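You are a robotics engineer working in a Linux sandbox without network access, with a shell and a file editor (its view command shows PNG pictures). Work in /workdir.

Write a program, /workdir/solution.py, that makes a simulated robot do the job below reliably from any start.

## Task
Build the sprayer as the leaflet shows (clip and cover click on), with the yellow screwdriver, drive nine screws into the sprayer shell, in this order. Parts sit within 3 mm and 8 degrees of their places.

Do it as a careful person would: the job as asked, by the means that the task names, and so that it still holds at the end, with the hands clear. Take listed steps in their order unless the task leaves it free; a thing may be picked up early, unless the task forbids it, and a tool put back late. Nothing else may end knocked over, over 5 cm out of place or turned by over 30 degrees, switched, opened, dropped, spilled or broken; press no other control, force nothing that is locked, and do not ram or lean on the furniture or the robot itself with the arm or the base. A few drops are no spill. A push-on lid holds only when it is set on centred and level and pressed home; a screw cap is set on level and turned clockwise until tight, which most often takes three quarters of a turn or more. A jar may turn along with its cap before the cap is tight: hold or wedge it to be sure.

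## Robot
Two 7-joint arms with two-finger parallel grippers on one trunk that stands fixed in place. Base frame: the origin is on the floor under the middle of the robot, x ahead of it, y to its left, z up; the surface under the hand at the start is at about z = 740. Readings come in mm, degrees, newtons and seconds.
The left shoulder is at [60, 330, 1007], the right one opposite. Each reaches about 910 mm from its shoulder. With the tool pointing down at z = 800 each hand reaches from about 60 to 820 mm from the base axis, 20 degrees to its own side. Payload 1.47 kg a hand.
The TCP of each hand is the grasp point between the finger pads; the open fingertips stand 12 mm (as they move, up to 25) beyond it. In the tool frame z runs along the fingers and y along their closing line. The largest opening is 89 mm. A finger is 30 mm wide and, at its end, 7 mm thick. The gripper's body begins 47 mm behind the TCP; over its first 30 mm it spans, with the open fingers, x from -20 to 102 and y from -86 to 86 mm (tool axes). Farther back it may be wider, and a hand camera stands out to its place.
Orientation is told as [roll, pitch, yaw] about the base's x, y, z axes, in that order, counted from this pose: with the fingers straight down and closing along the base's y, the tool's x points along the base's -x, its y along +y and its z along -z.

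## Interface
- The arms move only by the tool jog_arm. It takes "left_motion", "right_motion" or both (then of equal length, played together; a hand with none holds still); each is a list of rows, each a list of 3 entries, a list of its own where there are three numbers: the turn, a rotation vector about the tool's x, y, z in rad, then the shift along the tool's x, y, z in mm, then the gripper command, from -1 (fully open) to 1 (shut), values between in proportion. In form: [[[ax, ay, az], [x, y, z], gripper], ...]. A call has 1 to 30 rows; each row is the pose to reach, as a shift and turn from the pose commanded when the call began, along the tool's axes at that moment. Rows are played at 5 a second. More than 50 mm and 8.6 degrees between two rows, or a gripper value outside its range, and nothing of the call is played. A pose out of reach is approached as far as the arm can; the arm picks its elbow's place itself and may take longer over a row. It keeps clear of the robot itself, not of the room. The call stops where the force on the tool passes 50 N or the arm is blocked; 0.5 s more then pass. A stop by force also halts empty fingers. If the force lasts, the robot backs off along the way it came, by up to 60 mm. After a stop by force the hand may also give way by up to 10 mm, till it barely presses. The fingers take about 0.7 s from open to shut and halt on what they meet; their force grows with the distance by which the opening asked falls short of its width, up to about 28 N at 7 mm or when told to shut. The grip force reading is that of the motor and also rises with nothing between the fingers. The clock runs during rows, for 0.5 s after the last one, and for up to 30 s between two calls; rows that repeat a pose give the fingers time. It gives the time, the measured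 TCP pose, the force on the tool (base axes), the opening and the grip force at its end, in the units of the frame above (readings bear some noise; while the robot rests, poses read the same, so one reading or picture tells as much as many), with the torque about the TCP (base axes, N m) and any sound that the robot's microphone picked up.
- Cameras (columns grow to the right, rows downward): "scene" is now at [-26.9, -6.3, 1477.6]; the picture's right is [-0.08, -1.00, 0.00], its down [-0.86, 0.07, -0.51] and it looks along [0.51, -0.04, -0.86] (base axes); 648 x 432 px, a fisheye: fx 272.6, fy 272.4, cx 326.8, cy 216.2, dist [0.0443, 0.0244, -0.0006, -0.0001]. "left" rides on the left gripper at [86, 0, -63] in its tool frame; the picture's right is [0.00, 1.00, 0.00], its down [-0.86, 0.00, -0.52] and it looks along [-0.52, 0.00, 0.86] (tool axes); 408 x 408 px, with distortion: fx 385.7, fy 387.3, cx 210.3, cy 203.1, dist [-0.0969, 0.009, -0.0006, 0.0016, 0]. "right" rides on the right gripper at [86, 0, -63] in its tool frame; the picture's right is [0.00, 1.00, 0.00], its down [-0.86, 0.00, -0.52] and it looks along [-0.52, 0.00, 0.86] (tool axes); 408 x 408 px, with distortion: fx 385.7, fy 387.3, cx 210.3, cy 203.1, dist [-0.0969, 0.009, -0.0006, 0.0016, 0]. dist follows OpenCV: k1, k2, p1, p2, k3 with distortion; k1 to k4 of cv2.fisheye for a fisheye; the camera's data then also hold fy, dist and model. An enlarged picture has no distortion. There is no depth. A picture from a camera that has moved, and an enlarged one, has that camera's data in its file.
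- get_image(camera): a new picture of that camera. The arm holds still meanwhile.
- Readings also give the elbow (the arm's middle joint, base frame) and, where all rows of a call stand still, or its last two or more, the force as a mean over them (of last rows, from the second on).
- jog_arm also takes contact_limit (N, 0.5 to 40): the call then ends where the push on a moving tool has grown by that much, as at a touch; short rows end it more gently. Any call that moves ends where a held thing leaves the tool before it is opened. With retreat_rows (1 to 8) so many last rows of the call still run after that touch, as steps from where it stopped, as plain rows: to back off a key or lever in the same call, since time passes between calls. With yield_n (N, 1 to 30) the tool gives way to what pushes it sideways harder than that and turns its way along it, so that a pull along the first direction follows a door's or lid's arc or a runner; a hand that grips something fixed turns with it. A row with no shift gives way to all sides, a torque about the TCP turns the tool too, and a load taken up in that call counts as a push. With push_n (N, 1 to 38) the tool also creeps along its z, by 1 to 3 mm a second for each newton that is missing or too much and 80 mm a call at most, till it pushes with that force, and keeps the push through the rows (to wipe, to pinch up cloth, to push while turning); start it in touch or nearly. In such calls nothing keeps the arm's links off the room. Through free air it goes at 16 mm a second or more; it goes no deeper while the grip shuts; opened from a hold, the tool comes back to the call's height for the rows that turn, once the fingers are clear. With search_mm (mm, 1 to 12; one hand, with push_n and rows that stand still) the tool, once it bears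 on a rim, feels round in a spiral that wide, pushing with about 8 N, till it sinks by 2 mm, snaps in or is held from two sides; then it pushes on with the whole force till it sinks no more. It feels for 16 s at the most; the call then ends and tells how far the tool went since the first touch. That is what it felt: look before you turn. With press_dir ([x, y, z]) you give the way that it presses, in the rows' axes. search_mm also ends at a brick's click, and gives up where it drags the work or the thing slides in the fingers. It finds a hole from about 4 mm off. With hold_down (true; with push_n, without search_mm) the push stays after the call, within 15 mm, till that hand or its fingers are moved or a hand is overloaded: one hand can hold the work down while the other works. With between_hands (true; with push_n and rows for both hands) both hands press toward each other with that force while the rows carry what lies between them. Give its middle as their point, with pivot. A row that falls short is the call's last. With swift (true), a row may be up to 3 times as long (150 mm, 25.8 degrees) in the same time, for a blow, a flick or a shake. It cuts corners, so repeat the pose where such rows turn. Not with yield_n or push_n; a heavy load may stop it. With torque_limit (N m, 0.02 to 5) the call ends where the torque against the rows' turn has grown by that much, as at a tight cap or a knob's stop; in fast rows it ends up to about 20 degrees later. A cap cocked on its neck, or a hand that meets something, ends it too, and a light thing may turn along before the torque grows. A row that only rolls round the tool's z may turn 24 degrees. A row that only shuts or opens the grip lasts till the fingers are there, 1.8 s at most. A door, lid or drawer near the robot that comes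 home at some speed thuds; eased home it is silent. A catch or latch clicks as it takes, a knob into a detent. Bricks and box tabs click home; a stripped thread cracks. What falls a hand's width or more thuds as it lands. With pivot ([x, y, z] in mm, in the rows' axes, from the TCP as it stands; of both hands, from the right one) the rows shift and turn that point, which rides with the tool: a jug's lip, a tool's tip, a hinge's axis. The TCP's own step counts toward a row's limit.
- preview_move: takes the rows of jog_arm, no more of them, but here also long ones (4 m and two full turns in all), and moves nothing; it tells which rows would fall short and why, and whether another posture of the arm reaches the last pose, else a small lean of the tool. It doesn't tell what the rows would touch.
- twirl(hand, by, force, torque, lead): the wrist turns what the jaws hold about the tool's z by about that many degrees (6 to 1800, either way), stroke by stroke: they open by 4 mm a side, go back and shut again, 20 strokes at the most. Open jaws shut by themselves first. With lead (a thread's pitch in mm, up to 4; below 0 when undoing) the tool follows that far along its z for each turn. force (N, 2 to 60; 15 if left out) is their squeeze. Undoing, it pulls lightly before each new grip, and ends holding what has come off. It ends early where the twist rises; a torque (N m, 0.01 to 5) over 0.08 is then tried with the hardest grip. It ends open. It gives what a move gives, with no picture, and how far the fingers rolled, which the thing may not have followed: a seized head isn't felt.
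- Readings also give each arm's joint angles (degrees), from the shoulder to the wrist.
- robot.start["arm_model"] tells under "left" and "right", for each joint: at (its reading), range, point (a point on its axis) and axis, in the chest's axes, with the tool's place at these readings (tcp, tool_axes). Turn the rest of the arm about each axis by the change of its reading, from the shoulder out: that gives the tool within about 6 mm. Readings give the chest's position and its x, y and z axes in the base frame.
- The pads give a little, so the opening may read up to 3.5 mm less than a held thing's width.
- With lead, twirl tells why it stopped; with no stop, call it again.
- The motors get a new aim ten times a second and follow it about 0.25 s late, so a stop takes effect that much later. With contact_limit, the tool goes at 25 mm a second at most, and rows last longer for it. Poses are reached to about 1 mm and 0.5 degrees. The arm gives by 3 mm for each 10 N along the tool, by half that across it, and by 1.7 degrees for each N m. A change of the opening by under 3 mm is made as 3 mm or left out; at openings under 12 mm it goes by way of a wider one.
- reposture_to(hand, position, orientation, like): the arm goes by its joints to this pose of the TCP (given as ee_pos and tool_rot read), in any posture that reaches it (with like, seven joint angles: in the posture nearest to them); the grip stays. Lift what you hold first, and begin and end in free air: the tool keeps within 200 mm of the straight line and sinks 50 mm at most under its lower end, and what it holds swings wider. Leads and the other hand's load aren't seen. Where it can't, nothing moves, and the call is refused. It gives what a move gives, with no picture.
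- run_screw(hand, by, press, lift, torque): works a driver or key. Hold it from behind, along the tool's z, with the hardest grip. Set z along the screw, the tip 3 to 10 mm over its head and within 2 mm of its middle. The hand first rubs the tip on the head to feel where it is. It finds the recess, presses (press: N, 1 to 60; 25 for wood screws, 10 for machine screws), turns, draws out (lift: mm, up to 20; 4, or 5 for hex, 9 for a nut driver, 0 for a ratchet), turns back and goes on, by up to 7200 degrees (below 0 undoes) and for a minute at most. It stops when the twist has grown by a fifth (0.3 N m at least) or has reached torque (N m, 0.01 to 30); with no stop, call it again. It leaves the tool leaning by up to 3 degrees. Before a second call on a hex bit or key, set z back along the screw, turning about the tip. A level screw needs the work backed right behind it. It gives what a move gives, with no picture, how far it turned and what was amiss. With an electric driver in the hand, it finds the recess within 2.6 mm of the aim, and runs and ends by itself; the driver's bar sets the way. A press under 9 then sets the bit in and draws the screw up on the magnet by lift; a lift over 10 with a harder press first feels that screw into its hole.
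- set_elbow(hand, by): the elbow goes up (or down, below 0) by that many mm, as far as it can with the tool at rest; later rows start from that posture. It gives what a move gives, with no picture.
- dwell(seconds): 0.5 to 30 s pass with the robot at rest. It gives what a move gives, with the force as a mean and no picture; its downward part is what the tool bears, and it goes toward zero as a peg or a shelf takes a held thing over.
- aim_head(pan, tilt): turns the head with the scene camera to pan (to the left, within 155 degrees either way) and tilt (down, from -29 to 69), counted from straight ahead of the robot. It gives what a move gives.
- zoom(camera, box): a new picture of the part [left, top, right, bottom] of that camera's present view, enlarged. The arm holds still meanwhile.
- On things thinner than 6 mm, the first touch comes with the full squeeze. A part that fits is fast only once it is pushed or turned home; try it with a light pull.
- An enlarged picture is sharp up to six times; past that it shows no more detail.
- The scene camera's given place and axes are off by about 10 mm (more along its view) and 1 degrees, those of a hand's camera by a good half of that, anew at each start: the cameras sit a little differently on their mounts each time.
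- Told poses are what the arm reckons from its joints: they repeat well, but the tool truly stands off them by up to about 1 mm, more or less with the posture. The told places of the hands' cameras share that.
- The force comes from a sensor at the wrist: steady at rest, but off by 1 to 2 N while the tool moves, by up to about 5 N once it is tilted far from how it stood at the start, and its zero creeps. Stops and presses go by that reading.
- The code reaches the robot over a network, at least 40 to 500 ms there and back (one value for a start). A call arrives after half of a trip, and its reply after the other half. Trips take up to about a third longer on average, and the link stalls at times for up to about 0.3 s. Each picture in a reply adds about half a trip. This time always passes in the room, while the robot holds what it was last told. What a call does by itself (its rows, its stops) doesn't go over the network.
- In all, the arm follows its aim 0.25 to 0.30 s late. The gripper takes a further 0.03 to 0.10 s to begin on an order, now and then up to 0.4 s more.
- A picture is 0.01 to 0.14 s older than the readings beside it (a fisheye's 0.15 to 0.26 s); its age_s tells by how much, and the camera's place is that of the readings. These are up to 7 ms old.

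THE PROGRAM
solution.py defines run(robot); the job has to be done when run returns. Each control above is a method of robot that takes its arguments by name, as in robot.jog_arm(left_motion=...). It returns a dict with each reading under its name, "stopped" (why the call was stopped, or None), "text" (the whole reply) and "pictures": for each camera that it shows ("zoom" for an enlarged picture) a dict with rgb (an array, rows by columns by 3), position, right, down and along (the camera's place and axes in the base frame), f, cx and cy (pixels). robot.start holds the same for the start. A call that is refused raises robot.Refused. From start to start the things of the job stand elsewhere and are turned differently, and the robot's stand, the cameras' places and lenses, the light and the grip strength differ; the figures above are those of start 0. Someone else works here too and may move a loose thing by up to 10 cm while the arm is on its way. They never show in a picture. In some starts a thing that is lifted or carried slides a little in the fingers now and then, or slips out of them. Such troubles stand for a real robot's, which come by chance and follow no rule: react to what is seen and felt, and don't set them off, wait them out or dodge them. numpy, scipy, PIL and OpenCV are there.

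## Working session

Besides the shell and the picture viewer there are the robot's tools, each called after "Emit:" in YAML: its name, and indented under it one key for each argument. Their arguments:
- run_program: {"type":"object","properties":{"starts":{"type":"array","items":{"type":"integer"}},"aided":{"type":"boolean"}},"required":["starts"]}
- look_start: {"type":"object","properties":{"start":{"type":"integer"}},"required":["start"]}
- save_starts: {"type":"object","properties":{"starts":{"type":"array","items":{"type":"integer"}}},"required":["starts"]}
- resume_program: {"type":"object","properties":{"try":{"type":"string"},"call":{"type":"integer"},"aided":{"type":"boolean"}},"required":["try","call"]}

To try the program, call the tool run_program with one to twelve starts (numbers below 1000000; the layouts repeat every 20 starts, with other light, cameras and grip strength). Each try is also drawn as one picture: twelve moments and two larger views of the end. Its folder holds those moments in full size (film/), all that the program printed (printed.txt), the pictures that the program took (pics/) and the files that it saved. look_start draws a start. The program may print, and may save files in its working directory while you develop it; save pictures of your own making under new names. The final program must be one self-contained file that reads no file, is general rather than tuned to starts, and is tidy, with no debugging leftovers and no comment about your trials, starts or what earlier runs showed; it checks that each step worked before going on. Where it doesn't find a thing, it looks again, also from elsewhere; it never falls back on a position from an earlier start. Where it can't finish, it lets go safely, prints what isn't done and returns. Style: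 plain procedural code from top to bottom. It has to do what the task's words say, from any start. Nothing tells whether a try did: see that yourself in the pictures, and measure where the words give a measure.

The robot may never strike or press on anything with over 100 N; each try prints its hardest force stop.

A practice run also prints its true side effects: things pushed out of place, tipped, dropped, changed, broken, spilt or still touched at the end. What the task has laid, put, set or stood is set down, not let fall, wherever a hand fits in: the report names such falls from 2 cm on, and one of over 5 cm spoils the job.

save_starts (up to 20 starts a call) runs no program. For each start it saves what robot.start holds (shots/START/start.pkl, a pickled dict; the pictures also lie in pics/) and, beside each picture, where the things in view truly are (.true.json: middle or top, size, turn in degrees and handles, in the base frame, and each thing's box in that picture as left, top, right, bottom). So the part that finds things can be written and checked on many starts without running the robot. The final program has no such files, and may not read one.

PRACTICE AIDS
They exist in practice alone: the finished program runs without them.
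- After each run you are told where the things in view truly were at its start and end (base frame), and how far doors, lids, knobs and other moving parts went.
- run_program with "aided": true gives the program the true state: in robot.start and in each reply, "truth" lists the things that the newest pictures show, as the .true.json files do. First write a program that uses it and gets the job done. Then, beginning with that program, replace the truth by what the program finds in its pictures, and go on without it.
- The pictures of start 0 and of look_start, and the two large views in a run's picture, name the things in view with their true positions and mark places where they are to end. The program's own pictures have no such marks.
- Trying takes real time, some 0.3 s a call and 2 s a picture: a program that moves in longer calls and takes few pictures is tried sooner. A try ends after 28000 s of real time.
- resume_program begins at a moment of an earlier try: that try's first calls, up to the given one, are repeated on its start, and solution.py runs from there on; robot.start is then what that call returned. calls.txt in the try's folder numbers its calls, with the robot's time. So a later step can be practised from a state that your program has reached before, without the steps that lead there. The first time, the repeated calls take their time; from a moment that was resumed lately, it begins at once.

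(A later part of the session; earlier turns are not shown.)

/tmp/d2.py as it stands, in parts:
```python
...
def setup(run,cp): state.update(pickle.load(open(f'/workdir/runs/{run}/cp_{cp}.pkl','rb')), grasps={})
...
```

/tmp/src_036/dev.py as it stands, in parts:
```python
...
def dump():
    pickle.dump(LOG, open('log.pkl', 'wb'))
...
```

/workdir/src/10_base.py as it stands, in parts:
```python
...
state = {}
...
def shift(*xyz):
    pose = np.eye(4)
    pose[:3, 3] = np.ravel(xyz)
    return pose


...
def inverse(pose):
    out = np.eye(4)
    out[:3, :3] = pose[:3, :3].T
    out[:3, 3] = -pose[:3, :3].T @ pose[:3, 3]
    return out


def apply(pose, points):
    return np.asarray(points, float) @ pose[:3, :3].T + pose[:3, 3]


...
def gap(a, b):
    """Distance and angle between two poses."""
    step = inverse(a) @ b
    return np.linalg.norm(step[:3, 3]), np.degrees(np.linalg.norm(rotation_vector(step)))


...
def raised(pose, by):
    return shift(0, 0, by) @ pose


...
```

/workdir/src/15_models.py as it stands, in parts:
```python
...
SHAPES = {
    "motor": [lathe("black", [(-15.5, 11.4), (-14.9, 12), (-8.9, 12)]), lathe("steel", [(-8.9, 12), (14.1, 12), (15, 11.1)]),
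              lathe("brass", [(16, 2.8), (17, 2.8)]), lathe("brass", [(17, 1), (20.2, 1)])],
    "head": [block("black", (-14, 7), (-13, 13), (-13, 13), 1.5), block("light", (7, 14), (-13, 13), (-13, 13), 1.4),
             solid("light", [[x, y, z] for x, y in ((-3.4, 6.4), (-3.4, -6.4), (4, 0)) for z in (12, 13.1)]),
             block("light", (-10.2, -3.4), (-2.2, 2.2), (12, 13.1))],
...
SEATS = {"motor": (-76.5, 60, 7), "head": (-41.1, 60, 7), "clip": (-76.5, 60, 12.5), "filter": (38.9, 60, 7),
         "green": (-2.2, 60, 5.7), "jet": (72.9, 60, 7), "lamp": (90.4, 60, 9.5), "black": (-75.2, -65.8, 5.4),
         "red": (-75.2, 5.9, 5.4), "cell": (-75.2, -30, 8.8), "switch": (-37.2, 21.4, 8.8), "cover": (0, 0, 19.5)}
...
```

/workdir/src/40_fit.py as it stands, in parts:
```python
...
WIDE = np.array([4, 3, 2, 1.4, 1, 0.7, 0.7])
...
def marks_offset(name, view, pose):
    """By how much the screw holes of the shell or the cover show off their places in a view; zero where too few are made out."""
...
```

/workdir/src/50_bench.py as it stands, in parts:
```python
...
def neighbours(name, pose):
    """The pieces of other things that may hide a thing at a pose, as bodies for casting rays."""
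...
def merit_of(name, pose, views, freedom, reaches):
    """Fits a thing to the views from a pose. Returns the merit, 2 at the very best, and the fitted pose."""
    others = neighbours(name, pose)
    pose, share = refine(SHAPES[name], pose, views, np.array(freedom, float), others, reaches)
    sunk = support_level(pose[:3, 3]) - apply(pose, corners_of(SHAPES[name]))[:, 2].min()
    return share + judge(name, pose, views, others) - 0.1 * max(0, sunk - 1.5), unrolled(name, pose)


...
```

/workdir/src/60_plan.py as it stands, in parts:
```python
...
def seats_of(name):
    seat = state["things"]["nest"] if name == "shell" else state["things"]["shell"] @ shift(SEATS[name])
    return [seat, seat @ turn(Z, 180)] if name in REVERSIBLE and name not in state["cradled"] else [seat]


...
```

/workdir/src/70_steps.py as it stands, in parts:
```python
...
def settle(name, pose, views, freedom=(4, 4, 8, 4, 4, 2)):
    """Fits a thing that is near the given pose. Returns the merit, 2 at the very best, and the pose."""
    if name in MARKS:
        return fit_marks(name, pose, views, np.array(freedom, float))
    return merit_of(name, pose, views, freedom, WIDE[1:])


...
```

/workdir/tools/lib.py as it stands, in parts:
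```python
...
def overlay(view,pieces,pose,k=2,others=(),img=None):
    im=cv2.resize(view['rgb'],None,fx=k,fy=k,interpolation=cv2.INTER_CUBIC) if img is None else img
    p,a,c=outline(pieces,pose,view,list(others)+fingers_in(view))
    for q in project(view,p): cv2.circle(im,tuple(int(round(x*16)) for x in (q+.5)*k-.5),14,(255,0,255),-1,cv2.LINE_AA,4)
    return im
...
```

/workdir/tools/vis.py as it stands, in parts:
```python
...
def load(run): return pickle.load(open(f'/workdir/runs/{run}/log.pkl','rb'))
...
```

```bash
cd /workdir && cat src/60_plan.py; sed -n 376,388p src/10_base.py; cat tools/lib.py /tmp/d2.py /tmp/d3.py tools/summ.py tools/ed.py
```

```text
# ---------------------------------------------------------------- choosing a grasp

def contact_map(pieces, axis, width):
    """Points of a thing's middle plane where both pads would touch it, and where something stands out between them."""
    size = np.abs(corners_of(pieces)).max() + 2
    line = np.arange(-size, size, 0.7)
    first, second = np.eye(3)[axis == 0]
    points = (line[:, None, None] * first + line[None, :, None] * second).reshape(-1, 3)
    half = np.array([1e4 * (1 - cast([(pieces, np.eye(4))], side * 1e4 * axis, points - side * 1e4 * axis)[0]) for side in (-1, 1)])
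    return points[(np.abs(half - width / 2) < 0.01 * width + 0.02).all(0)], points[(half > width / 2 + 1.2).any(0)], 0.7 ** 2


def grasps_of(name):
    """For each closing axis the frames of the fingertips, in the thing's axes, that hold it, and the cost of each."""
    if name in state["grasps"]:
        return state["grasps"][name]
    families, (pieces, middle) = [], HANDLES.get(name, (SHAPES[name], np.zeros(3)))
    sideways, depths = (a.ravel() for a in np.meshgrid(np.arange(-12, 13, 3.0), np.arange(-14, 24, 1.0)))
    for axis, width in GRIPS[name]:
        by_edges = name in SLABS and width > 5
        touch, bulge, area = contact_map(SLABS[name] if by_edges else pieces, axis, width)
        frames, costs, ways = [], [], []
        for angle in range(0, 360, 5):
            along = apply(turn(axis, angle), np.roll(axis, 1))
            frame = np.eye(4)
            frame[:3, :3] = np.array([np.cross(axis, along), axis, along]).T
            (x, z), (bulge_x, bulge_z) = ((p @ frame[:3, 0] - sideways[:, None], p @ along - depths[:, None]) for p in (touch, bulge))
            covered = (np.abs(x) < 14.5) & (z < -1.5) & (z > -38) & (np.abs(x) + z < 11.5)
            held = covered.sum(1) * area
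            worth = held / (held + 0.4 * min(len(touch) * area, 150))
            lever = np.abs((covered * x).sum(1) / np.maximum(covered.sum(1), 1) + sideways)
            good = (worth > 0.2) & ~((np.abs(bulge_x) < 15.5) & (bulge_z < 0.7)).any(1)
            for half in (0, 180):
                some = np.tile(frame @ turn(Z, half), (good.sum(), 1, 1))
                some[:, :3, 3] = middle + sideways[good, None] * frame[:3, 0] + depths[good, None] * along
                frames.append(some)
                costs.append((4 * (1 - worth) + lever / 15 + np.abs(sideways) / 25 + 2 * by_edges)[good])
                ways.append(np.full(good.sum(), 2 * angle + half // 180))
        families.append({"width": width, "frames": np.vstack(frames), "costs": np.hstack(costs), "ways": np.hstack(ways)})
    state["grasps"][name] = families
    return families


def opened(width, play):
    return max(width + 2 * play, 13)


def finger_costs(name, pose, family, seating):
    """The cost of each grasp of a thing at a pose for want of room, and by how much it must be let go too high."""
    tips = pose @ family["frames"]
    lean = np.degrees(np.arccos(np.clip(-tips[:, 2, 2], -1, 1)))
    usable = (lean < 66) & (np.abs(tips[:, 2, 1]) < 0.7)
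    chart = heights(pose[:3, 3], 75, 0.5, [name])
    points = finger_points(family["width"], opened(family["width"], 2.5 if seating else 3.5))
    tight, roomy = np.full((2, len(tips)), -99.0)
    tight[usable] = clearance(widened(chart, 1), tips[usable], points) - 0.6
    allowance = 3 if seating and name in ROLL_AXES else 0
    usable &= tight >= -allowance
    roomy[usable] = clearance(widened(chart, 2), tips[usable], points) - 1.6
    drop = np.clip(-tight, 0, allowance)
    return np.where(usable, (lean / 60) ** 2 + lean / 150 + 2 * np.abs(tips[:, 2, 1]) + 0.3 * drop + 0.5 * ramp(roomy, 0, -2), np.inf), drop


def shortlist(family, costs):
    """The cheapest grasp for each way of pointing the hand."""
    order = np.argsort(costs)[:np.isfinite(costs).sum()]
    return order[np.unique(family["ways"][order], return_index=True)[1]]


def reach_costs(hand, poses):
    """The cost of poses for an arm, which must also get a little way above them."""
    if not len(poses):
        return np.zeros(0)
    ease = postures(hand, np.vstack([poses, raised(poses, 70)]))[1].reshape(2, -1).min(0)
    return np.where(ease > 0, (1 - ease) ** 2, np.inf)


def holds_for(name, stations, memory):
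    """The grasps that leave the fingers room at each (pose, seating) station of a thing, with their costs."""
    options = []
    for index, family in enumerate(grasps_of(name)):
        costs = family["costs"]
        for pose, seating in stations:
            key = (pose.tobytes(), seating, index)
            if key not in memory:
                memory[key] = finger_costs(name, pose, family, seating)
            costs, drop = costs + memory[key][0], memory[key][1]
        for k in shortlist(family, costs):
            hold = family["frames"][k] @ shift(0, 0, -tip_reach(family["width"]))
            options.append({"cost": costs[k], "hold": hold, "width": family["width"], "drop": drop[k], "goal": pose})
    return options


def room_costs(name, poses):
    """The cost of poses at which the gripper's body comes close to another thing, or at which it has met one before."""
    room = headroom(poses, body_points(max(width for _, width in GRIPS[name]) + 10), [name])
    costs = np.where(room > (-9 if name == "driver" else -1.5), np.interp(room, [-9, 0, 3], [3, 1, 0]), np.inf)
    for pose in state["blocked"]:
        costs += 2 * (np.linalg.norm((poses - pose)[:, :3] * [40, 40, 40, 1], axis=(1, 2)) < 12)
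    return costs


def cheapest(name, options, start, goal=None):
    """The best of the options that an arm can reach at both ends, with that arm; None where there is none."""
    best = None
    if options:
        holds = np.array([option["hold"] for option in options])
        goals = np.array([option["goal"] if goal is None else goal for option in options])
        basis = [option["cost"] for option in options] + room_costs(name, start @ holds) + room_costs(name, goals @ holds)
        for hand in HANDS:
            costs = basis.copy()
            for poses in (start @ holds, goals @ holds):
                near = np.isfinite(costs)
                costs[near] += reach_costs(hand, poses[near])
            k = costs.argmin()
            if costs[k] < (np.inf if best is None else best["cost"]):
                best = dict(options[k], cost=costs[k], hand=hand, goal=goals[k])
    return best


def free_spots(name, count):
    """Places on the bare bench with much room about them that both arms reach well."""
    cells = map_cells()
    clear = (state["bare"] > 0) & (height_at(heights(np.array([600, 0]), 800, MAP_CELL, [name]), cells) == TABLE)
    room = cv2.distanceTransform(clear.astype(np.uint8), cv2.DIST_L2, 5) * MAP_CELL
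    far = np.max([np.linalg.norm(cells - state["arm_model"][hand]["point"][0][:2], axis=-1) for hand in HANDS], axis=0)
    merit = np.where(room > span(name) / 2 + 12, np.minimum(room, 50) - 0.25 * np.maximum(far - 600, 0) - 0.01 * far, -np.inf)
    spots = []
    while len(spots) < count and np.isfinite(merit.max()):
        spots.append(cells[np.unravel_index(merit.argmax(), merit.shape)])
        merit[np.linalg.norm(cells - spots[-1], axis=-1) < 120] = -np.inf
    return spots


def seats_of(name):
    seat = state["things"]["nest"] if name == "shell" else state["things"]["shell"] @ shift(SEATS[name])
    return [seat, seat @ turn(Z, 180)] if name in REVERSIBLE and name not in state["cradled"] else [seat]


def is_at(name, seat, pose):
    distance, angle = gap(seat, pose)
    return distance < 2.5 and angle < min(7, 380 / span(name))


def in_seat(name):
    return name in state["things"] and any(is_at(name, seat, state["things"][name]) for seat in seats_of(name))


def into_seat(name, start, memory):
    return [option for seat in seats_of(name) for option in holds_for(name, [(start, False), (seat, True)], memory)]


def stops_for(name):
    """Yields groups of poses, alike but for their yaw, in which a thing can be left to be grasped anew."""
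    if name in SLABS and "board" in state["things"]:
        for lie in (UPRIGHT, ON_REAR, ON_FRONT) if name == "green" else (UPRIGHT, ON_LEFT, ON_RIGHT):
            spot = apply(state["things"]["board"], CRADLES[name])
            yield [resting(name, state["things"]["board"] @ turn(Z, yaw) @ lie, spot, TABLE + 8) for yaw in (0, 180)]
    for spot in free_spots(name, 4):
        for lie in LIES[name][name in SLABS:]:
            yield [resting(name, turn(Z, yaw) @ lie, spot, TABLE) for yaw in range(0, 360, 30)]


def relay(name, start, memory):
    """The best carry to a stop from which a thing gets into its seat, or at least lies better."""
    best = None
    for count, stops in enumerate(stops_for(name)):
        if count >= len(LIES[name]) and best is not None and best["cost"] < 14:
            break
        there, onward = holds_for(name, [(start, False), (stops[0], True)], memory), into_seat(name, stops[0], memory)
        for stop in stops:
            first = cheapest(name, there, start, stop) if max(gap(start, stop)) > 25 else None
            if first is not None:
                second = cheapest(name, onward, stop)
                cost = first["cost"] + (second["cost"] if second else 20 - 3 * stop[2, 2] + 9 * (stop[2, :3] @ start[2, :3] > 0.9))
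                if best is None or cost < best["cost"]:
                    best = dict(first, cost=cost)
    return best


def plan(name):
    """The next carry of a part: into its seat, or where that can't be done well, to a stop on the bench."""
    start, memory = state["things"][name], {}
    direct = cheapest(name, into_seat(name, start, memory), start)
    if direct is None or direct["cost"] > 6 and name not in state["cradled"]:
        detour = relay(name, start, memory)
        if detour is not None and (direct is None or detour["cost"] < direct["cost"] + 2):
            return dict(detour, final=False)
    if direct is None:
        raise Trouble(f"there is no way to grasp the {name}")
    return dict(direct, final=True)


def over_well(well, yaw, above):
    """The pose of the driver upright with its nose so far above the mouth of a well."""
    return shift(apply(state["things"]["cover"], WELLS[well]) + [0, 0, NOSE + above]) @ turn(Z, yaw) @ turn(Y, 90)


def driver_hold(along, lean, depth):
    """A hold on the driver's side near its waist, leaning towards the nose, with the hand's camera towards the rear end."""
    return shift(HANDLES["driver"][1] + along * X) @ turn(Y, 180 - lean) @ shift(0, 0, depth - tip_reach(34))


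def upright_cost(hand, hold):
    """The cost for an arm of getting the driver upright into all wells, and the best yaw for that."""
    yaws = range(0, 360, 10)
    poses = np.array([over_well(well, yaw, above) @ hold for yaw in yaws for well, above in ((0, -8), (3, -8), (7, -8), (8, -8), (4, 30))])
    ease = postures(hand, poses)[1]
    costs = np.where((ease > 0.1) & (headroom(poses, body_points(34), ["driver"]) > 5), 3 * (1 - ease) ** 2, np.inf)
    costs = costs.reshape(len(yaws), -1).max(1)
    return costs.min(), yaws[costs.argmin()]


def driver_grasps(start, goal, reach):
    """The best side grasps within reach of its centre of weight that have room on the driver. It is round, so the hand may roll about it."""
    grid = np.array(np.meshgrid(np.arange(-reach, reach + 1, 6.0), range(-10, 26, 5), [6, 9, 13], np.arange(-21, 22, 3.5))).reshape(4, -1).T
    holds, rolls = np.array([driver_hold(*row[:3]) for row in grid]), np.array([turn(X, roll) for roll in grid[:, 3]])
    costs = np.abs(grid - [0, 20, 13, 0]) @ [0.12, 0.01, 0.08, 0.03]
    for pose in (start, goal):
        chart = widened(heights(pose[:3, 3], 130, 0.5, ["driver"]), 1.5)
        costs[clearance(chart, pose @ rolls @ holds @ shift(0, 0, tip_reach(34)), finger_points(34, 41)) < 1] = np.inf
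        free = np.isfinite(costs)
        costs[free] += room_costs("driver", (pose @ rolls @ holds)[free]) if free.any() else 0
    return [{"cost": costs[k], "hold": holds[k], "lean": grid[k, 1], "start": start @ rolls[k], "goal": goal @ rolls[k],
             "width": 34, "sag": abs(grid[k, 0])} for k in np.argsort(costs)[:min(np.isfinite(costs).sum(), 400)]]


def driver_carry(start, goal, upright):
    """A grasp with which an arm gets the driver to a goal, and before that upright into every well if that is asked; or None."""
    options, best = driver_grasps(start, goal, 12 if upright else 42), None
    for hand in HANDS if options else ():
        by_lean = {lean: upright_cost(hand, driver_hold(0, lean, 10))[0] if upright else 0 for lean in {each["lean"] for each in options}}
        costs = [each["cost"] + by_lean[each["lean"]] for each in options] + sum(
            reach_costs(hand, np.array([each[end] @ each["hold"] for each in options])) for end in ("start", "goal")) / 2
        for k in np.argsort(costs)[:min(np.isfinite(costs).sum(), 5)]:
            cost, yaw = upright_cost(hand, options[k]["hold"]) if upright else (0, None)
            cost += costs[k] - by_lean[options[k]["lean"]]
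            if cost < (np.inf if best is None else best["cost"]):
                best = dict(options[k], cost=cost, hand=hand, yaw=yaw)
    return best


def plan_driver(home, upright):
    """The next carry of the driver: by way of the wells if asked, and home if it can be; or else to a stop on the bench."""
    start = state["things"]["driver"]
    carry = driver_carry(start, home, upright) or upright and driver_carry(start, start, True)
    if carry:
        return carry
    take_stock()
    for spot in free_spots("driver", 2):
        for yaw in heading(start[:3, 0]) + np.array([0, 45, -45, 90, -90, 135, -135, 180]):
            stop = resting("driver", turn(Z, yaw), spot, TABLE)
            carry = driver_carry(stop, stop if upright else home, upright) and driver_carry(start, stop, False)
            if carry:
                return carry
    raise Trouble("there is no way to grasp the driver")
    picture = call("zoom", camera=camera, box=[*(middle - half).tolist(), *(middle + half).tolist()])["pictures"]["zoom"]
    told = shift(state[camera]["offset"]) @ told_pose(picture)
    rgb = np.clip(np.asarray(picture["rgb"]) * state[camera]["gains"], 0, 255).astype(np.uint8)
    return {"camera": camera, "rgb": rgb, "told": told, "pose": told @ state[camera]["error"],
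            "f": picture["f"], "middle": np.array([picture["cx"], picture["cy"]]),
            "hands": {h: (tool(h), float(reading(h, "gripper_width"))) for h in HANDS}}


def project(view, points):
    local = apply(inverse(view["pose"]), points)
    return view["middle"] + view["f"] * local[..., :2] / local[..., 2:]


import sys,glob,pickle
sys.path.insert(0,'/workdir/tools')
from vis import *
for _f in sorted(glob.glob('/workdir/src/[0-9]*.py')): exec(compile(open(_f).read(),_f,'exec'))
np.set_printoptions(precision=2,suppress=True,linewidth=170)
def ortho(view, frame, u0, u1, v0, v1, w, ppm=12, grid=5):
    """top-down resample in a frame at height w; u to the right, v up"""
    us=u0+(np.arange(int((u1-u0)*ppm))+.5)/ppm; vs=v1-(np.arange(int((v1-v0)*ppm))+.5)/ppm
    U,V=np.meshgrid(us,vs); px=project(view,apply(frame,np.stack([U,V,np.full_like(U,w)],-1))).astype(np.float32)
    im=cv2.remap(view['rgb'],px[...,0],px[...,1],cv2.INTER_CUBIC)
    if grid:
        for u in np.arange(np.ceil(u0),u1):
            x=int((u-u0)*ppm); big=u%grid==0
            cv2.line(im,(x,0),(x,10 if big else 4),(255,255,0),1)
            if u%(2*grid)==0: cv2.putText(im,'%d'%u,(x-10,24),0,0.4,(255,255,0),1,cv2.LINE_AA)
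        for v in np.arange(np.ceil(v0),v1):
            y=int((v1-v)*ppm); big=v%grid==0
            cv2.line(im,(0,y),(10 if big else 4,y),(255,255,0),1)
            if v%(2*grid)==0: cv2.putText(im,'%d'%v,(12,y+4),0,0.4,(255,255,0),1,cv2.LINE_AA)
    return im
def stretch(im,lo=1,hi=99.5):
    a,b=np.percentile(im,[lo,hi]); return np.clip((im.astype(float)-a)/(b-a)*255,0,255).astype(np.uint8)
def overlay(view,pieces,pose,k=2,others=(),img=None):
    im=cv2.resize(view['rgb'],None,fx=k,fy=k,interpolation=cv2.INTER_CUBIC) if img is None else img
    p,a,c=outline(pieces,pose,view,list(others)+fingers_in(view))
    for q in project(view,p): cv2.circle(im,tuple(int(round(x*16)) for x in (q+.5)*k-.5),14,(255,0,255),-1,cv2.LINE_AA,4)
    return im
def around(view,im,point,field,k=2,size=300):
    q=(project(view,point)+.5)*k; h=field*scale_at(view,point)*k/2
    M=np.array([[size/(2*h),0,size/2-q[0]*size/(2*h)],[0,size/(2*h),size/2-q[1]*size/(2*h)]])
    return cv2.warpAffine(im,M,(size,size),flags=cv2.INTER_LINEAR)
def ypr(p): return Rotation.from_matrix(p[:3,:3]).as_euler('ZYX',degrees=True)
NAMES={'motor':'pump motor','head':'pump head','clip':'orange motor clip','filter':'line filter','green':'green circuit board','jet':'brass jet','lamp':'blue lamp board','black':'black contact','red':'red contact','cell':'sprayer cell','switch':'teal micro switch','driver':'yellow screwdriver','cover':'sprayer cover'}
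import json
def pic(f,camera='right'):
    j=json.load(open(f[:-4]+'.json')); t=told_pose(j)
    return dict(camera=camera,rgb=cv2.imread(f)[:,:,::-1].copy(),told=t,pose=t,f=j['f'],middle=np.array([j['cx'],j['cy']]),hands={})
def say(*a): print(*[np.round(x, 2).tolist() if isinstance(x, (np.ndarray, float)) else x for x in a])
def keep(v,t): return v
def ypr_(p): return ypr(p)
TRUTH={}
def truth_of(n): return ""
exec(open('/workdir/tools/lib.py').read())
def setup(run,cp): state.update(pickle.load(open(f'/workdir/runs/{run}/cp_{cp}.pkl','rb')), grasps={})
def elbow_of(hand,j):
    m=state['arm_model'][hand]; T=np.eye(4)
    for k in range(3): T=T@shift(m['point'][k])@turn(m['axis'][k],j[k]-m['at'][k])@shift(-np.array(m['point'][k]))
    return apply(T,m['point'][3])+state['chest']
def diag(hand,name,pose,T,points,field,opening=34):
    watcher=other(hand)
    el=elbow_of(hand,postures(hand,T)[0][0])
    poses, sights, costs = viewpoints(watcher, points.mean(0), max(230, 1.2 * field), (0, -12, -24, -36))
    corners = apply(pose, corners_of(SHAPES[name]))
    busy = np.vstack([arm_balls(T, el), np.column_stack([corners, np.full(len(corners), 15)])])
    hiders = gripper_at(T, opening) + [(SHAPES[name], pose)] * (name == "driver")
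    elbow = np.array(state["arm_model"][watcher]["point"][0]) + state["chest"] + [60, 0, 280]
    ease=postures(watcher,poses)[1]
    for k in range(len(poses)):
        balls = np.vstack([arm_balls(blend(poses[k], parking(watcher), share), elbow) for share in (0, 0.15, 0.3, 0.5)])
        apart = (np.linalg.norm(balls[:, None, :3] - busy[:, :3], axis=2) - balls[:, 3:] - busy[:, 3]).min()
        hidden = np.mean(cast(hiders, sights[k, :3, 3], points - sights[k, :3, 3])[0] < 0.985)
        if apart>20 and hidden<0.8 or np.isfinite(costs[k]): print(k//72, (0,-12,-24,-36)[k%72//18], k%18*20, 'cost %.2f ease %.2f apart %.0f hidden %.2f'%(costs[k],ease[k],apart,hidden), sights[k,:3,3])
if __name__=='__main__':
    setup('036_start15','screws')
    hold=driver_hold(-20,15,13); pose=over_well(6,110,15)
    diag('right','driver',pose,pose@hold,apply(pose,np.outer([NOSE, 80, 70, 60], X)),120)
exec(open('/tmp/d2.py').read().split("if __name__")[0])
import time
def fake(hand,name,hold,T,w):
    j=postures(hand,T)[0][0]; rep=state['reply']=dict(state['reply'])
    rep[hand+'_ee_pos']=T[:3,3]-state[hand]['offset']; rep[hand+'_tool_rot']=Rotation.from_matrix((T@turn(Y,180))[:3,:3]).as_euler('xyz',degrees=True)
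    rep[hand+'_joint angles']=j; rep[hand+'_elbow']=forward(hand,j[None])[3][0]; rep[hand+'_gripper_width']=w
    state[hand].update(aim=T,load={'name':name,'hold':hold,'width':w}); state['things'].pop(name,None); state['blocked']=[]
if __name__=='__main__':
  for run,yaw,wells in (('036_start15',110,(6,0,3)),('036_start10',120,(6,4)),('036_start13',120,(0,))):
    for well in wells:
        setup(run,'screws'); hold=driver_hold(-20,15,13); fake('right','driver',hold,over_well(well,yaw,15)@hold,34)
        t=time.time(); print(run,well,best_pair('left',*watch_places('right',tool('right'),reading('right','elbow')))[0])
        p=next(show_poses('right'),None); print('  ',None if p is None else ((p@inverse(hold))[:3,3]-load_pose('right')[:3,3],gap(p,tool('right'))[1]),time.time()-t)
import sys,glob,re,os
for d in sorted(glob.glob('/workdir/runs/%s_start*'%sys.argv[1]), key=lambda s:int(s.split('start')[-1])):
    if len(sys.argv)>2 and d.split('start')[-1] not in sys.argv[2:]: continue
    L=open(d+'/out.txt').read().split('\n'); print('##',os.path.basename(d)); part=''
    seats=[]
    for l in L:
        s=l.strip()
        if s.startswith('====='): part=s.split()[1]
        if s.startswith('CHECKPOINT screws'): part='screws'
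        show=any(k in s for k in ('TROUBLE','FAILED','DONE','RECHECK','let go','NEW KEYS','refused','via ','spots','CHAOS'))
        if s.startswith('>') and 'snap' not in s and 'left the tool' not in s: show=True
        if s.startswith('placed') and int(s.split()[2])>0: show=True
        if s.startswith('well ') and int(s.split()[2])>0: show=True
        if s.startswith('plan ') and ' False ' in s: show=True; s=s[:40]
        if s.startswith('inspect') and float(s.split()[3])<1.4: show=True; s=s[:100]
        if s.startswith('seated') and float(s.split()[3])<1.15: show=True
        if s.startswith('watch cost') and not s.endswith('2'): show=True
        if s.startswith('level False'): show=True
        if show: print('  ',part,'|',s[:170])
    c=[float(l.split()[-1]) for l in L if 'screw contrast' in l][-9:]
    if c: print('   screws min %.2f'%min(c))
def sub(p,a,b,n=1):
    s=open(p).read(); assert a in s,(p,a); open(p,'w').write(s.replace(a,b) if n==0 else s.replace(a,b,n))
def cut(p,a,b,new):
    s=open(p).read(); i=s.index(a); j=s.index(b,i) if b else len(s); open(p,'w').write(s[:i]+new+s[j:])
```

```bash
cd /workdir && cat > /tmp/g1.py <<'EOF'
exec(open('/tmp/d2.py').read().split("if __name__")[0])
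ims=[]
for run in ('038_start42','038_start48'):
    L=pickle.load(open(f'/workdir/runs/{run}/log.pkl','rb'))
    setup(run,'cover')
    G=[(i,v) for i,v in enumerate(L) if v['tag']=='green']
    print(run,[(i,v['camera']) for i,v in G])
    seat=state['things']['green']
    k=[j for j,(i,v) in enumerate(G) if i>G[0][0]+50][0]
    for i,v in G[k:k+4]:
        im=overlay(v,SHAPES['green'],seat,k=1,others=neighbours('green',seat))
        print(i,v['rgb'].shape,v['pose'][:3,3]-seat[:3,3])
        ims.append(cv2.resize(im,(400,400)))
out=np.vstack([np.hstack(ims[:4]),np.hstack(ims[4:8])])
cv2.imwrite('/tmp/g1.png',out[:,:,::-1])
EOF
python /tmp/g1.py
```

```text
038_start42 [(69, 'left'), (70, 'left'), (71, 'left'), (72, 'left'), (73, 'left'), (74, 'left'), (76, 'left'), (140, 'right'), (142, 'right'), (144, 'right'), (145, 'right'), (146, 'left'), (147, 'left'), (149, 'right'), (150, 'right'), (151, 'left'), (152, 'left'), (157, 'left'), (160, 'left'), (161, 'left'), (163, 'left')]
140 (408, 408, 3) [101.97  36.59 187.1 ]
142 (408, 408, 3) [  26.86 -141.53  161.34]
144 (408, 408, 3) [  26.36 -142.04  157.13]
145 (408, 408, 3) [100.36  37.94 182.7 ]
038_start48 [(84, 'left'), (85, 'left'), (86, 'right'), (87, 'right'), (92, 'right'), (95, 'right'), (96, 'right'), (98, 'right'), (176, 'right'), (178, 'right'), (180, 'right'), (181, 'right'), (182, 'right'), (183, 'right'), (184, 'right'), (185, 'right'), (186, 'right'), (187, 'right')]
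176 (408, 408, 3) [ 26.72  37.8  184.06]
178 (408, 408, 3) [  17.74 -125.29  141.84]
180 (408, 408, 3) [  17.53 -123.69  139.54]
181 (408, 408, 3) [ 26.89  39.97 180.6 ]
```

View /tmp/g1.png

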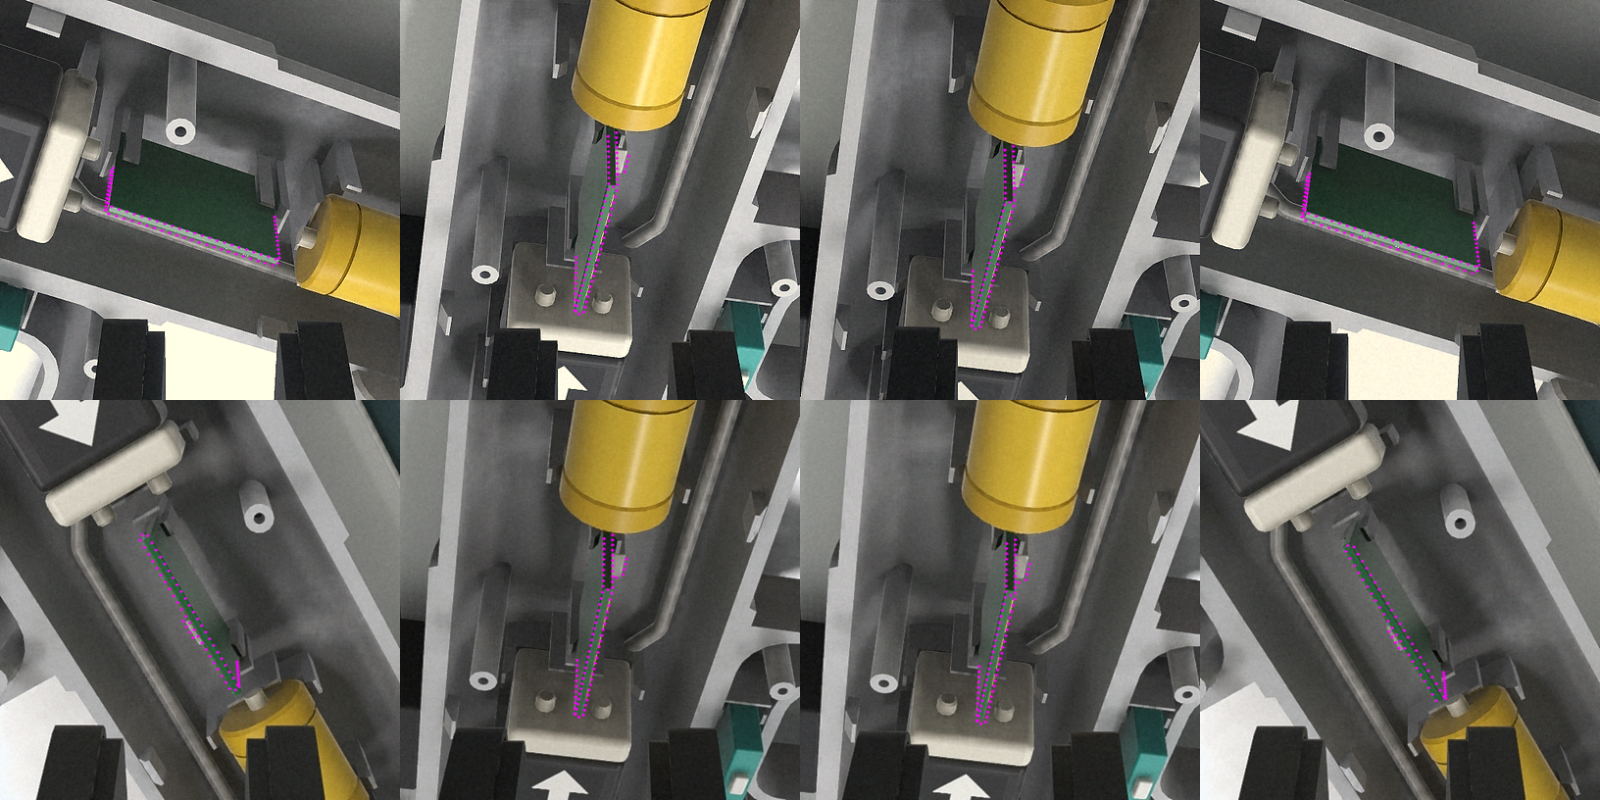

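```bash
cd /workdir && cat > /tmp/g2.py <<'EOF'
exec(open('/tmp/d2.py').read().split("if __name__")[0])
say=lambda *a:None
import os
D=[]
for d in sorted(glob.glob('/workdir/runs/03[78]_start*')):
    run=os.path.basename(d)
    L=pickle.load(open(d+'/log.pkl','rb'))
    setup(run,'screws')
    things=dict(state['things'])
    T=[v['tag'] for v in L]
    for i in range(len(L)-3):
        n=T[i]
        if n in SEATS and n!='cover' and T[i+1]=='anchor' and T[i+2]==n and T[i+3]=='anchor' and L[i]['camera']==L[i+2]['camera']:
            vs=[]
            for j in (i,i+2):
                off=marks_offset('shell',L[j+1],things['shell'])
                vs.append(dict(L[j],pose=shift(-off)@L[j]['pose']))
            late=any(t=='switch' for t in T[:i]) and n!='switch'
            D.append(dict(run=run,i=i,name=n,views=vs,things=things,late=late))
pickle.dump(D,open('/tmp/seatdata.pkl','wb')); print(len(D))
EOF
python /tmp/g2.py
cat > /tmp/g3.py <<'EOF'
exec(open('/tmp/d2.py').read().split("if __name__")[0])
say=lambda *a:None
D=pickle.load(open('/tmp/seatdata.pkl','rb'))
setup('038_start42','screws')
order=list(SEATS)
import sys
for e in D:
    n=e['name']
    if n not in sys.argv[1:]: continue
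    state['things']={k:v for k,v in e['things'].items() if k in('shell','nest') or k in order[:(11 if e['late'] else order.index(n)+1)]}
    seat=min(seats_of(n),key=lambda s:gap(s,e['things'][n])[1])
    vs=e['views']
    row=[]
    for dz in (0,-3,-5):
        s=raised(seat,dz)
        m0,p0=merit_of(n,s,vs,(1,1,1,0.5,0.5,0.3),WIDE[3:])
        m1,p1=settle(n,s,vs,(4,4,4,3,3,3))
        row.append('%.2f z%5.1f | %.2f z%5.1f d%.1f'%(m0,(inverse(s)@p0)[2,3],m1,(inverse(s)@p1)[2,3],gap(s,p1)[0]))
    dirs=[apply(inverse(seat),v['pose'][:3,3]) for v in vs]; dirs=[(d/np.linalg.norm(d)).round(2).tolist() for d in dirs]
    print(e['run'][-7:],n,int(e['late']),'  ||  '.join(row),dirs)
EOF
python /tmp/g3.py green
```

```text
392
start15 green 0 1.58 z -0.3 | 1.62 z -0.4 d0.8  ||  1.02 z  0.2 | 1.62 z  2.6 d2.7  ||  0.87 z  0.1 | 1.63 z  4.6 d4.7 [[-0.58, -0.35, 0.73], [-0.24, 0.64, 0.73]]
start15 green 1 1.46 z -0.1 | 1.44 z  0.1 d0.8  ||  1.21 z  0.1 | 1.47 z  2.9 d3.0  ||  0.77 z  0.1 | 1.46 z  4.9 d4.9 [[0.44, 0.53, 0.72], [-0.59, 0.34, 0.73]]
start20 green 0 1.57 z -0.1 | 1.47 z -1.3 d1.5  ||  1.18 z  0.5 | 1.48 z  1.7 d1.9  ||  1.05 z  0.3 | 1.25 z  2.9 d3.1 [[-0.61, -0.33, 0.72], [-0.17, 0.5, 0.85]]
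start20 green 1 1.63 z -0.1 | 1.64 z -0.1 d0.4  ||  1.24 z  0.2 | 1.63 z  2.8 d2.9  ||  0.94 z -0.0 | 1.63 z  4.8 d4.8 [[0.18, 0.49, 0.85], [0.59, -0.35, 0.73]]
start33 green 0 1.62 z -0.2 | 1.62 z -0.5 d0.8  ||  1.42 z  0.1 | 1.63 z  2.5 d2.5  ||  1.27 z -0.0 | 1.63 z  4.5 d4.5 [[0.68, -0.09, 0.73], [-0.02, 0.52, 0.85]]
start33 green 1 1.58 z -0.2 | 1.60 z -0.3 d0.6  ||  1.28 z  0.1 | 1.60 z  2.7 d2.8  ||  1.02 z  0.0 | 1.60 z  4.7 d4.8 [[-0.03, 0.68, 0.73], [-0.67, -0.14, 0.73]]
start35 green 0 1.58 z -0.2 | 1.60 z -0.2 d0.5  ||  1.13 z  0.3 | 1.60 z  2.8 d2.8  ||  0.89 z  0.0 | 1.60 z  4.8 d4.8 [[-0.59, -0.33, 0.74], [-0.22, 0.64, 0.74]]
start35 green 1 1.67 z -0.2 | 1.66 z -0.7 d0.7  ||  1.36 z  0.1 | 1.66 z  2.2 d2.2  ||  1.15 z  0.2 | 1.66 z  4.2 d4.2 [[0.59, 0.33, 0.74], [-0.42, 0.52, 0.74]]
start36 green 0 1.65 z -0.2 | 1.66 z -0.3 d0.4  ||  1.15 z  0.2 | 1.66 z  2.7 d2.8  ||  0.91 z -0.0 | 1.68 z  4.7 d4.8 [[-0.6, -0.33, 0.73], [-0.22, 0.65, 0.73]]
start36 green 1 1.74 z -0.3 | 1.73 z -0.6 d0.7  ||  1.43 z  0.1 | 1.73 z  2.3 d2.4  ||  1.14 z  0.1 | 1.72 z  4.3 d4.3 [[0.59, 0.33, 0.73], [-0.44, 0.53, 0.73]]
start37 green 0 1.59 z -0.2 | 1.69 z -0.3 d0.7  ||  1.29 z -0.1 | 1.69 z  2.7 d2.8  ||  1.24 z -0.0 | 1.35 z  0.4 d0.8 [[0.67, -0.12, 0.73], [-0.01, 0.68, 0.73]]
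start37 green 1 1.70 z -0.2 | 1.78 z -0.5 d1.2  ||  1.35 z  0.3 | 1.76 z  2.4 d2.7  ||  1.14 z  0.0 | 1.76 z  4.4 d4.6 [[0.44, 0.52, 0.73], [-0.58, 0.35, 0.73]]
start39 green 0 1.51 z -0.3 | 1.57 z -0.4 d0.5  ||  1.13 z  0.4 | 1.57 z  2.6 d2.6  ||  0.87 z  0.0 | 1.56 z  4.6 d4.6 [[-0.6, -0.34, 0.72], [-0.17, 0.5, 0.85]]
start39 green 1 1.51 z -0.1 | 1.50 z -0.2 d0.4  ||  0.91 z  0.2 | 1.50 z  2.8 d2.8  ||  0.72 z  0.1 | 0.77 z -1.7 d2.1 [[-0.24, -0.64, 0.73], [-0.46, 0.27, 0.85]]
start50 green 0 1.57 z -0.1 | 1.58 z -0.2 d0.4  ||  1.27 z  0.1 | 1.58 z  2.8 d2.8  ||  0.96 z  0.0 | 1.58 z  4.8 d4.8 [[-0.68, -0.14, 0.72], [-0.02, 0.69, 0.72]]
start50 green 1 1.74 z  0.1 | 1.74 z  0.2 d0.3  ||  1.49 z  0.1 | 1.73 z  3.2 d3.2  ||  1.03 z  0.1 | 1.72 z  5.1 d5.1 [[0.43, 0.55, 0.72], [-0.61, 0.33, 0.72]]
start41 green 0 1.31 z -0.2 | 1.44 z -1.1 d1.2  ||  1.26 z  0.1 | 1.44 z  1.8 d1.9  ||  1.14 z -0.0 | 1.44 z  3.8 d3.9 [[-0.68, -0.11, 0.72], [0.01, 0.53, 0.85]]
start41 green 1 1.72 z -0.2 | 1.72 z -0.2 d0.4  ||  1.25 z  0.3 | 1.73 z  2.7 d2.8  ||  0.91 z -0.0 | 1.73 z  4.7 d4.7 [[-0.44, -0.52, 0.73], [-0.33, 0.4, 0.86]]
start42 green 0 1.50 z -0.1 | 1.52 z -0.3 d0.7  ||  1.39 z  0.4 | 1.45 z  2.4 d2.5  ||  1.15 z  0.0 | 1.41 z  3.8 d3.8 [[-0.68, -0.09, 0.73], [0.03, 0.52, 0.85]]
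start42 green 1 1.40 z -0.0 | 1.24 z -3.8 d3.9  ||  1.26 z -0.1 | 1.24 z -0.9 d1.4  ||  1.26 z  0.3 | 1.24 z  1.1 d1.5 [[-0.17, 0.47, 0.87], [0.65, 0.12, 0.75]]
start42 green 1 1.50 z  0.1 | 1.41 z -0.4 d0.7  ||  1.31 z  0.3 | 1.39 z  2.2 d2.2  ||  1.14 z  0.0 | 1.39 z  4.1 d4.2 [[-0.68, -0.1, 0.73], [0.03, 0.52, 0.85]]
start43 green 0 1.58 z -0.1 | 1.57 z -0.2 d0.2  ||  1.27 z  0.0 | 1.57 z  2.8 d2.8  ||  1.20 z -0.0 | 1.56 z  4.8 d4.8 [[-0.67, -0.11, 0.73], [0.01, 0.68, 0.73]]
start43 green 1 1.55 z  0.1 | 1.47 z  0.3 d0.5  ||  1.37 z  0.6 | 1.48 z  3.3 d3.3  ||  0.86 z  0.0 | 1.48 z  5.3 d5.3 [[0.19, 0.48, 0.86], [0.58, -0.35, 0.73]]
start44 green 0 1.55 z -0.2 | 1.57 z -0.2 d0.5  ||  1.27 z  0.0 | 1.57 z  2.8 d2.8  ||  1.17 z -0.0 | 1.57 z  4.7 d4.8 [[-0.68, -0.1, 0.72], [0.02, 0.69, 0.72]]
start44 green 1 1.64 z -0.4 | 1.64 z -0.5 d0.6  ||  1.23 z  0.4 | 1.64 z  2.4 d2.5  ||  0.96 z  0.0 | 1.64 z  4.4 d4.4 [[-0.61, -0.33, 0.72], [-0.16, 0.5, 0.85]]
start45 green 0 1.62 z -0.1 | 1.63 z -0.1 d0.1  ||  1.11 z  0.2 | 1.64 z  2.9 d2.9  ||  0.92 z  0.0 | 1.63 z  4.9 d4.9 [[-0.59, -0.35, 0.73], [-0.25, 0.65, 0.72]]
start45 green 1 1.61 z  0.0 | 1.60 z  0.1 d0.3  ||  1.06 z  0.2 | 1.60 z  3.1 d3.1  ||  0.71 z -0.0 | 1.08 z  3.2 d3.2 [[-0.35, 0.39, 0.85], [-0.44, -0.53, 0.73]]
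start46 green 0 1.54 z  0.1 | 1.60 z  0.2 d0.7  ||  1.29 z -0.1 | 1.59 z  3.2 d3.2  ||  1.21 z -0.0 | 1.59 z  5.1 d5.2 [[0.69, -0.13, 0.71], [0.02, 0.54, 0.84]]
start46 green 1 1.79 z -0.0 | 1.80 z -0.1 d0.2  ||  1.33 z  0.2 | 1.80 z  2.9 d2.9  ||  1.18 z  0.0 | 1.79 z  4.8 d4.8 [[-0.44, 0.55, 0.71], [0.61, 0.34, 0.71]]
start47 green 0 1.51 z -0.0 | 1.39 z -2.0 d2.0  ||  1.36 z  0.4 | 1.39 z  0.9 d1.0  ||  1.19 z  0.1 | 1.38 z  2.9 d2.9 [[0.63, -0.11, 0.77], [0.0, 0.47, 0.88]]
start47 green 1 1.63 z -0.0 | 1.62 z  0.0 d0.4  ||  1.20 z  0.0 | 1.63 z  3.0 d3.0  ||  0.93 z  0.1 | 1.61 z  5.0 d5.0 [[0.15, 0.45, 0.88], [0.56, -0.32, 0.77]]
start48 green 0 1.44 z -0.2 | 1.45 z -0.6 d1.0  ||  0.97 z  0.4 | 1.44 z  2.4 d2.6  ||  0.66 z  0.1 | 1.45 z  4.4 d4.5 [[-0.43, -0.49, 0.76], [0.02, 0.25, 0.97]]
start48 green 1 1.01 z -0.0 | 1.04 z -2.0 d2.3  ||  0.96 z  0.0 | 1.05 z  0.4 d1.5  ||  0.92 z  0.0 | 1.04 z  1.4 d2.2 [[-0.2, 0.14, 0.97], [0.66, 0.09, 0.74]]
start49 green 0 1.45 z -0.1 | 1.40 z -2.1 d2.1  ||  1.33 z  0.5 | 1.39 z  0.9 d1.0  ||  1.12 z -0.0 | 1.40 z  2.9 d2.9 [[-0.65, -0.12, 0.75], [-0.01, 0.5, 0.87]]
start49 green 1 1.56 z -0.4 | 1.55 z -0.5 d0.7  ||  0.97 z  0.2 | 1.55 z  2.5 d2.6  ||  0.77 z  0.1 | 0.86 z -1.8 d2.2 [[-0.46, 0.28, 0.84], [-0.25, -0.66, 0.71]]
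start51 green 0 1.70 z -0.1 | 1.72 z -0.3 d0.3  ||  1.35 z  0.1 | 1.71 z  2.7 d2.7  ||  1.32 z -0.0 | 1.72 z  4.7 d4.7 [[-0.68, -0.08, 0.73], [0.03, 0.52, 0.85]]
start51 green 1 1.74 z -0.1 | 1.73 z -0.2 d0.4  ||  1.09 z  0.5 | 1.73 z  2.8 d2.9  ||  0.90 z  0.1 | 1.08 z  1.9 d1.9 [[0.41, -0.55, 0.73], [0.36, 0.37, 0.85]]
```

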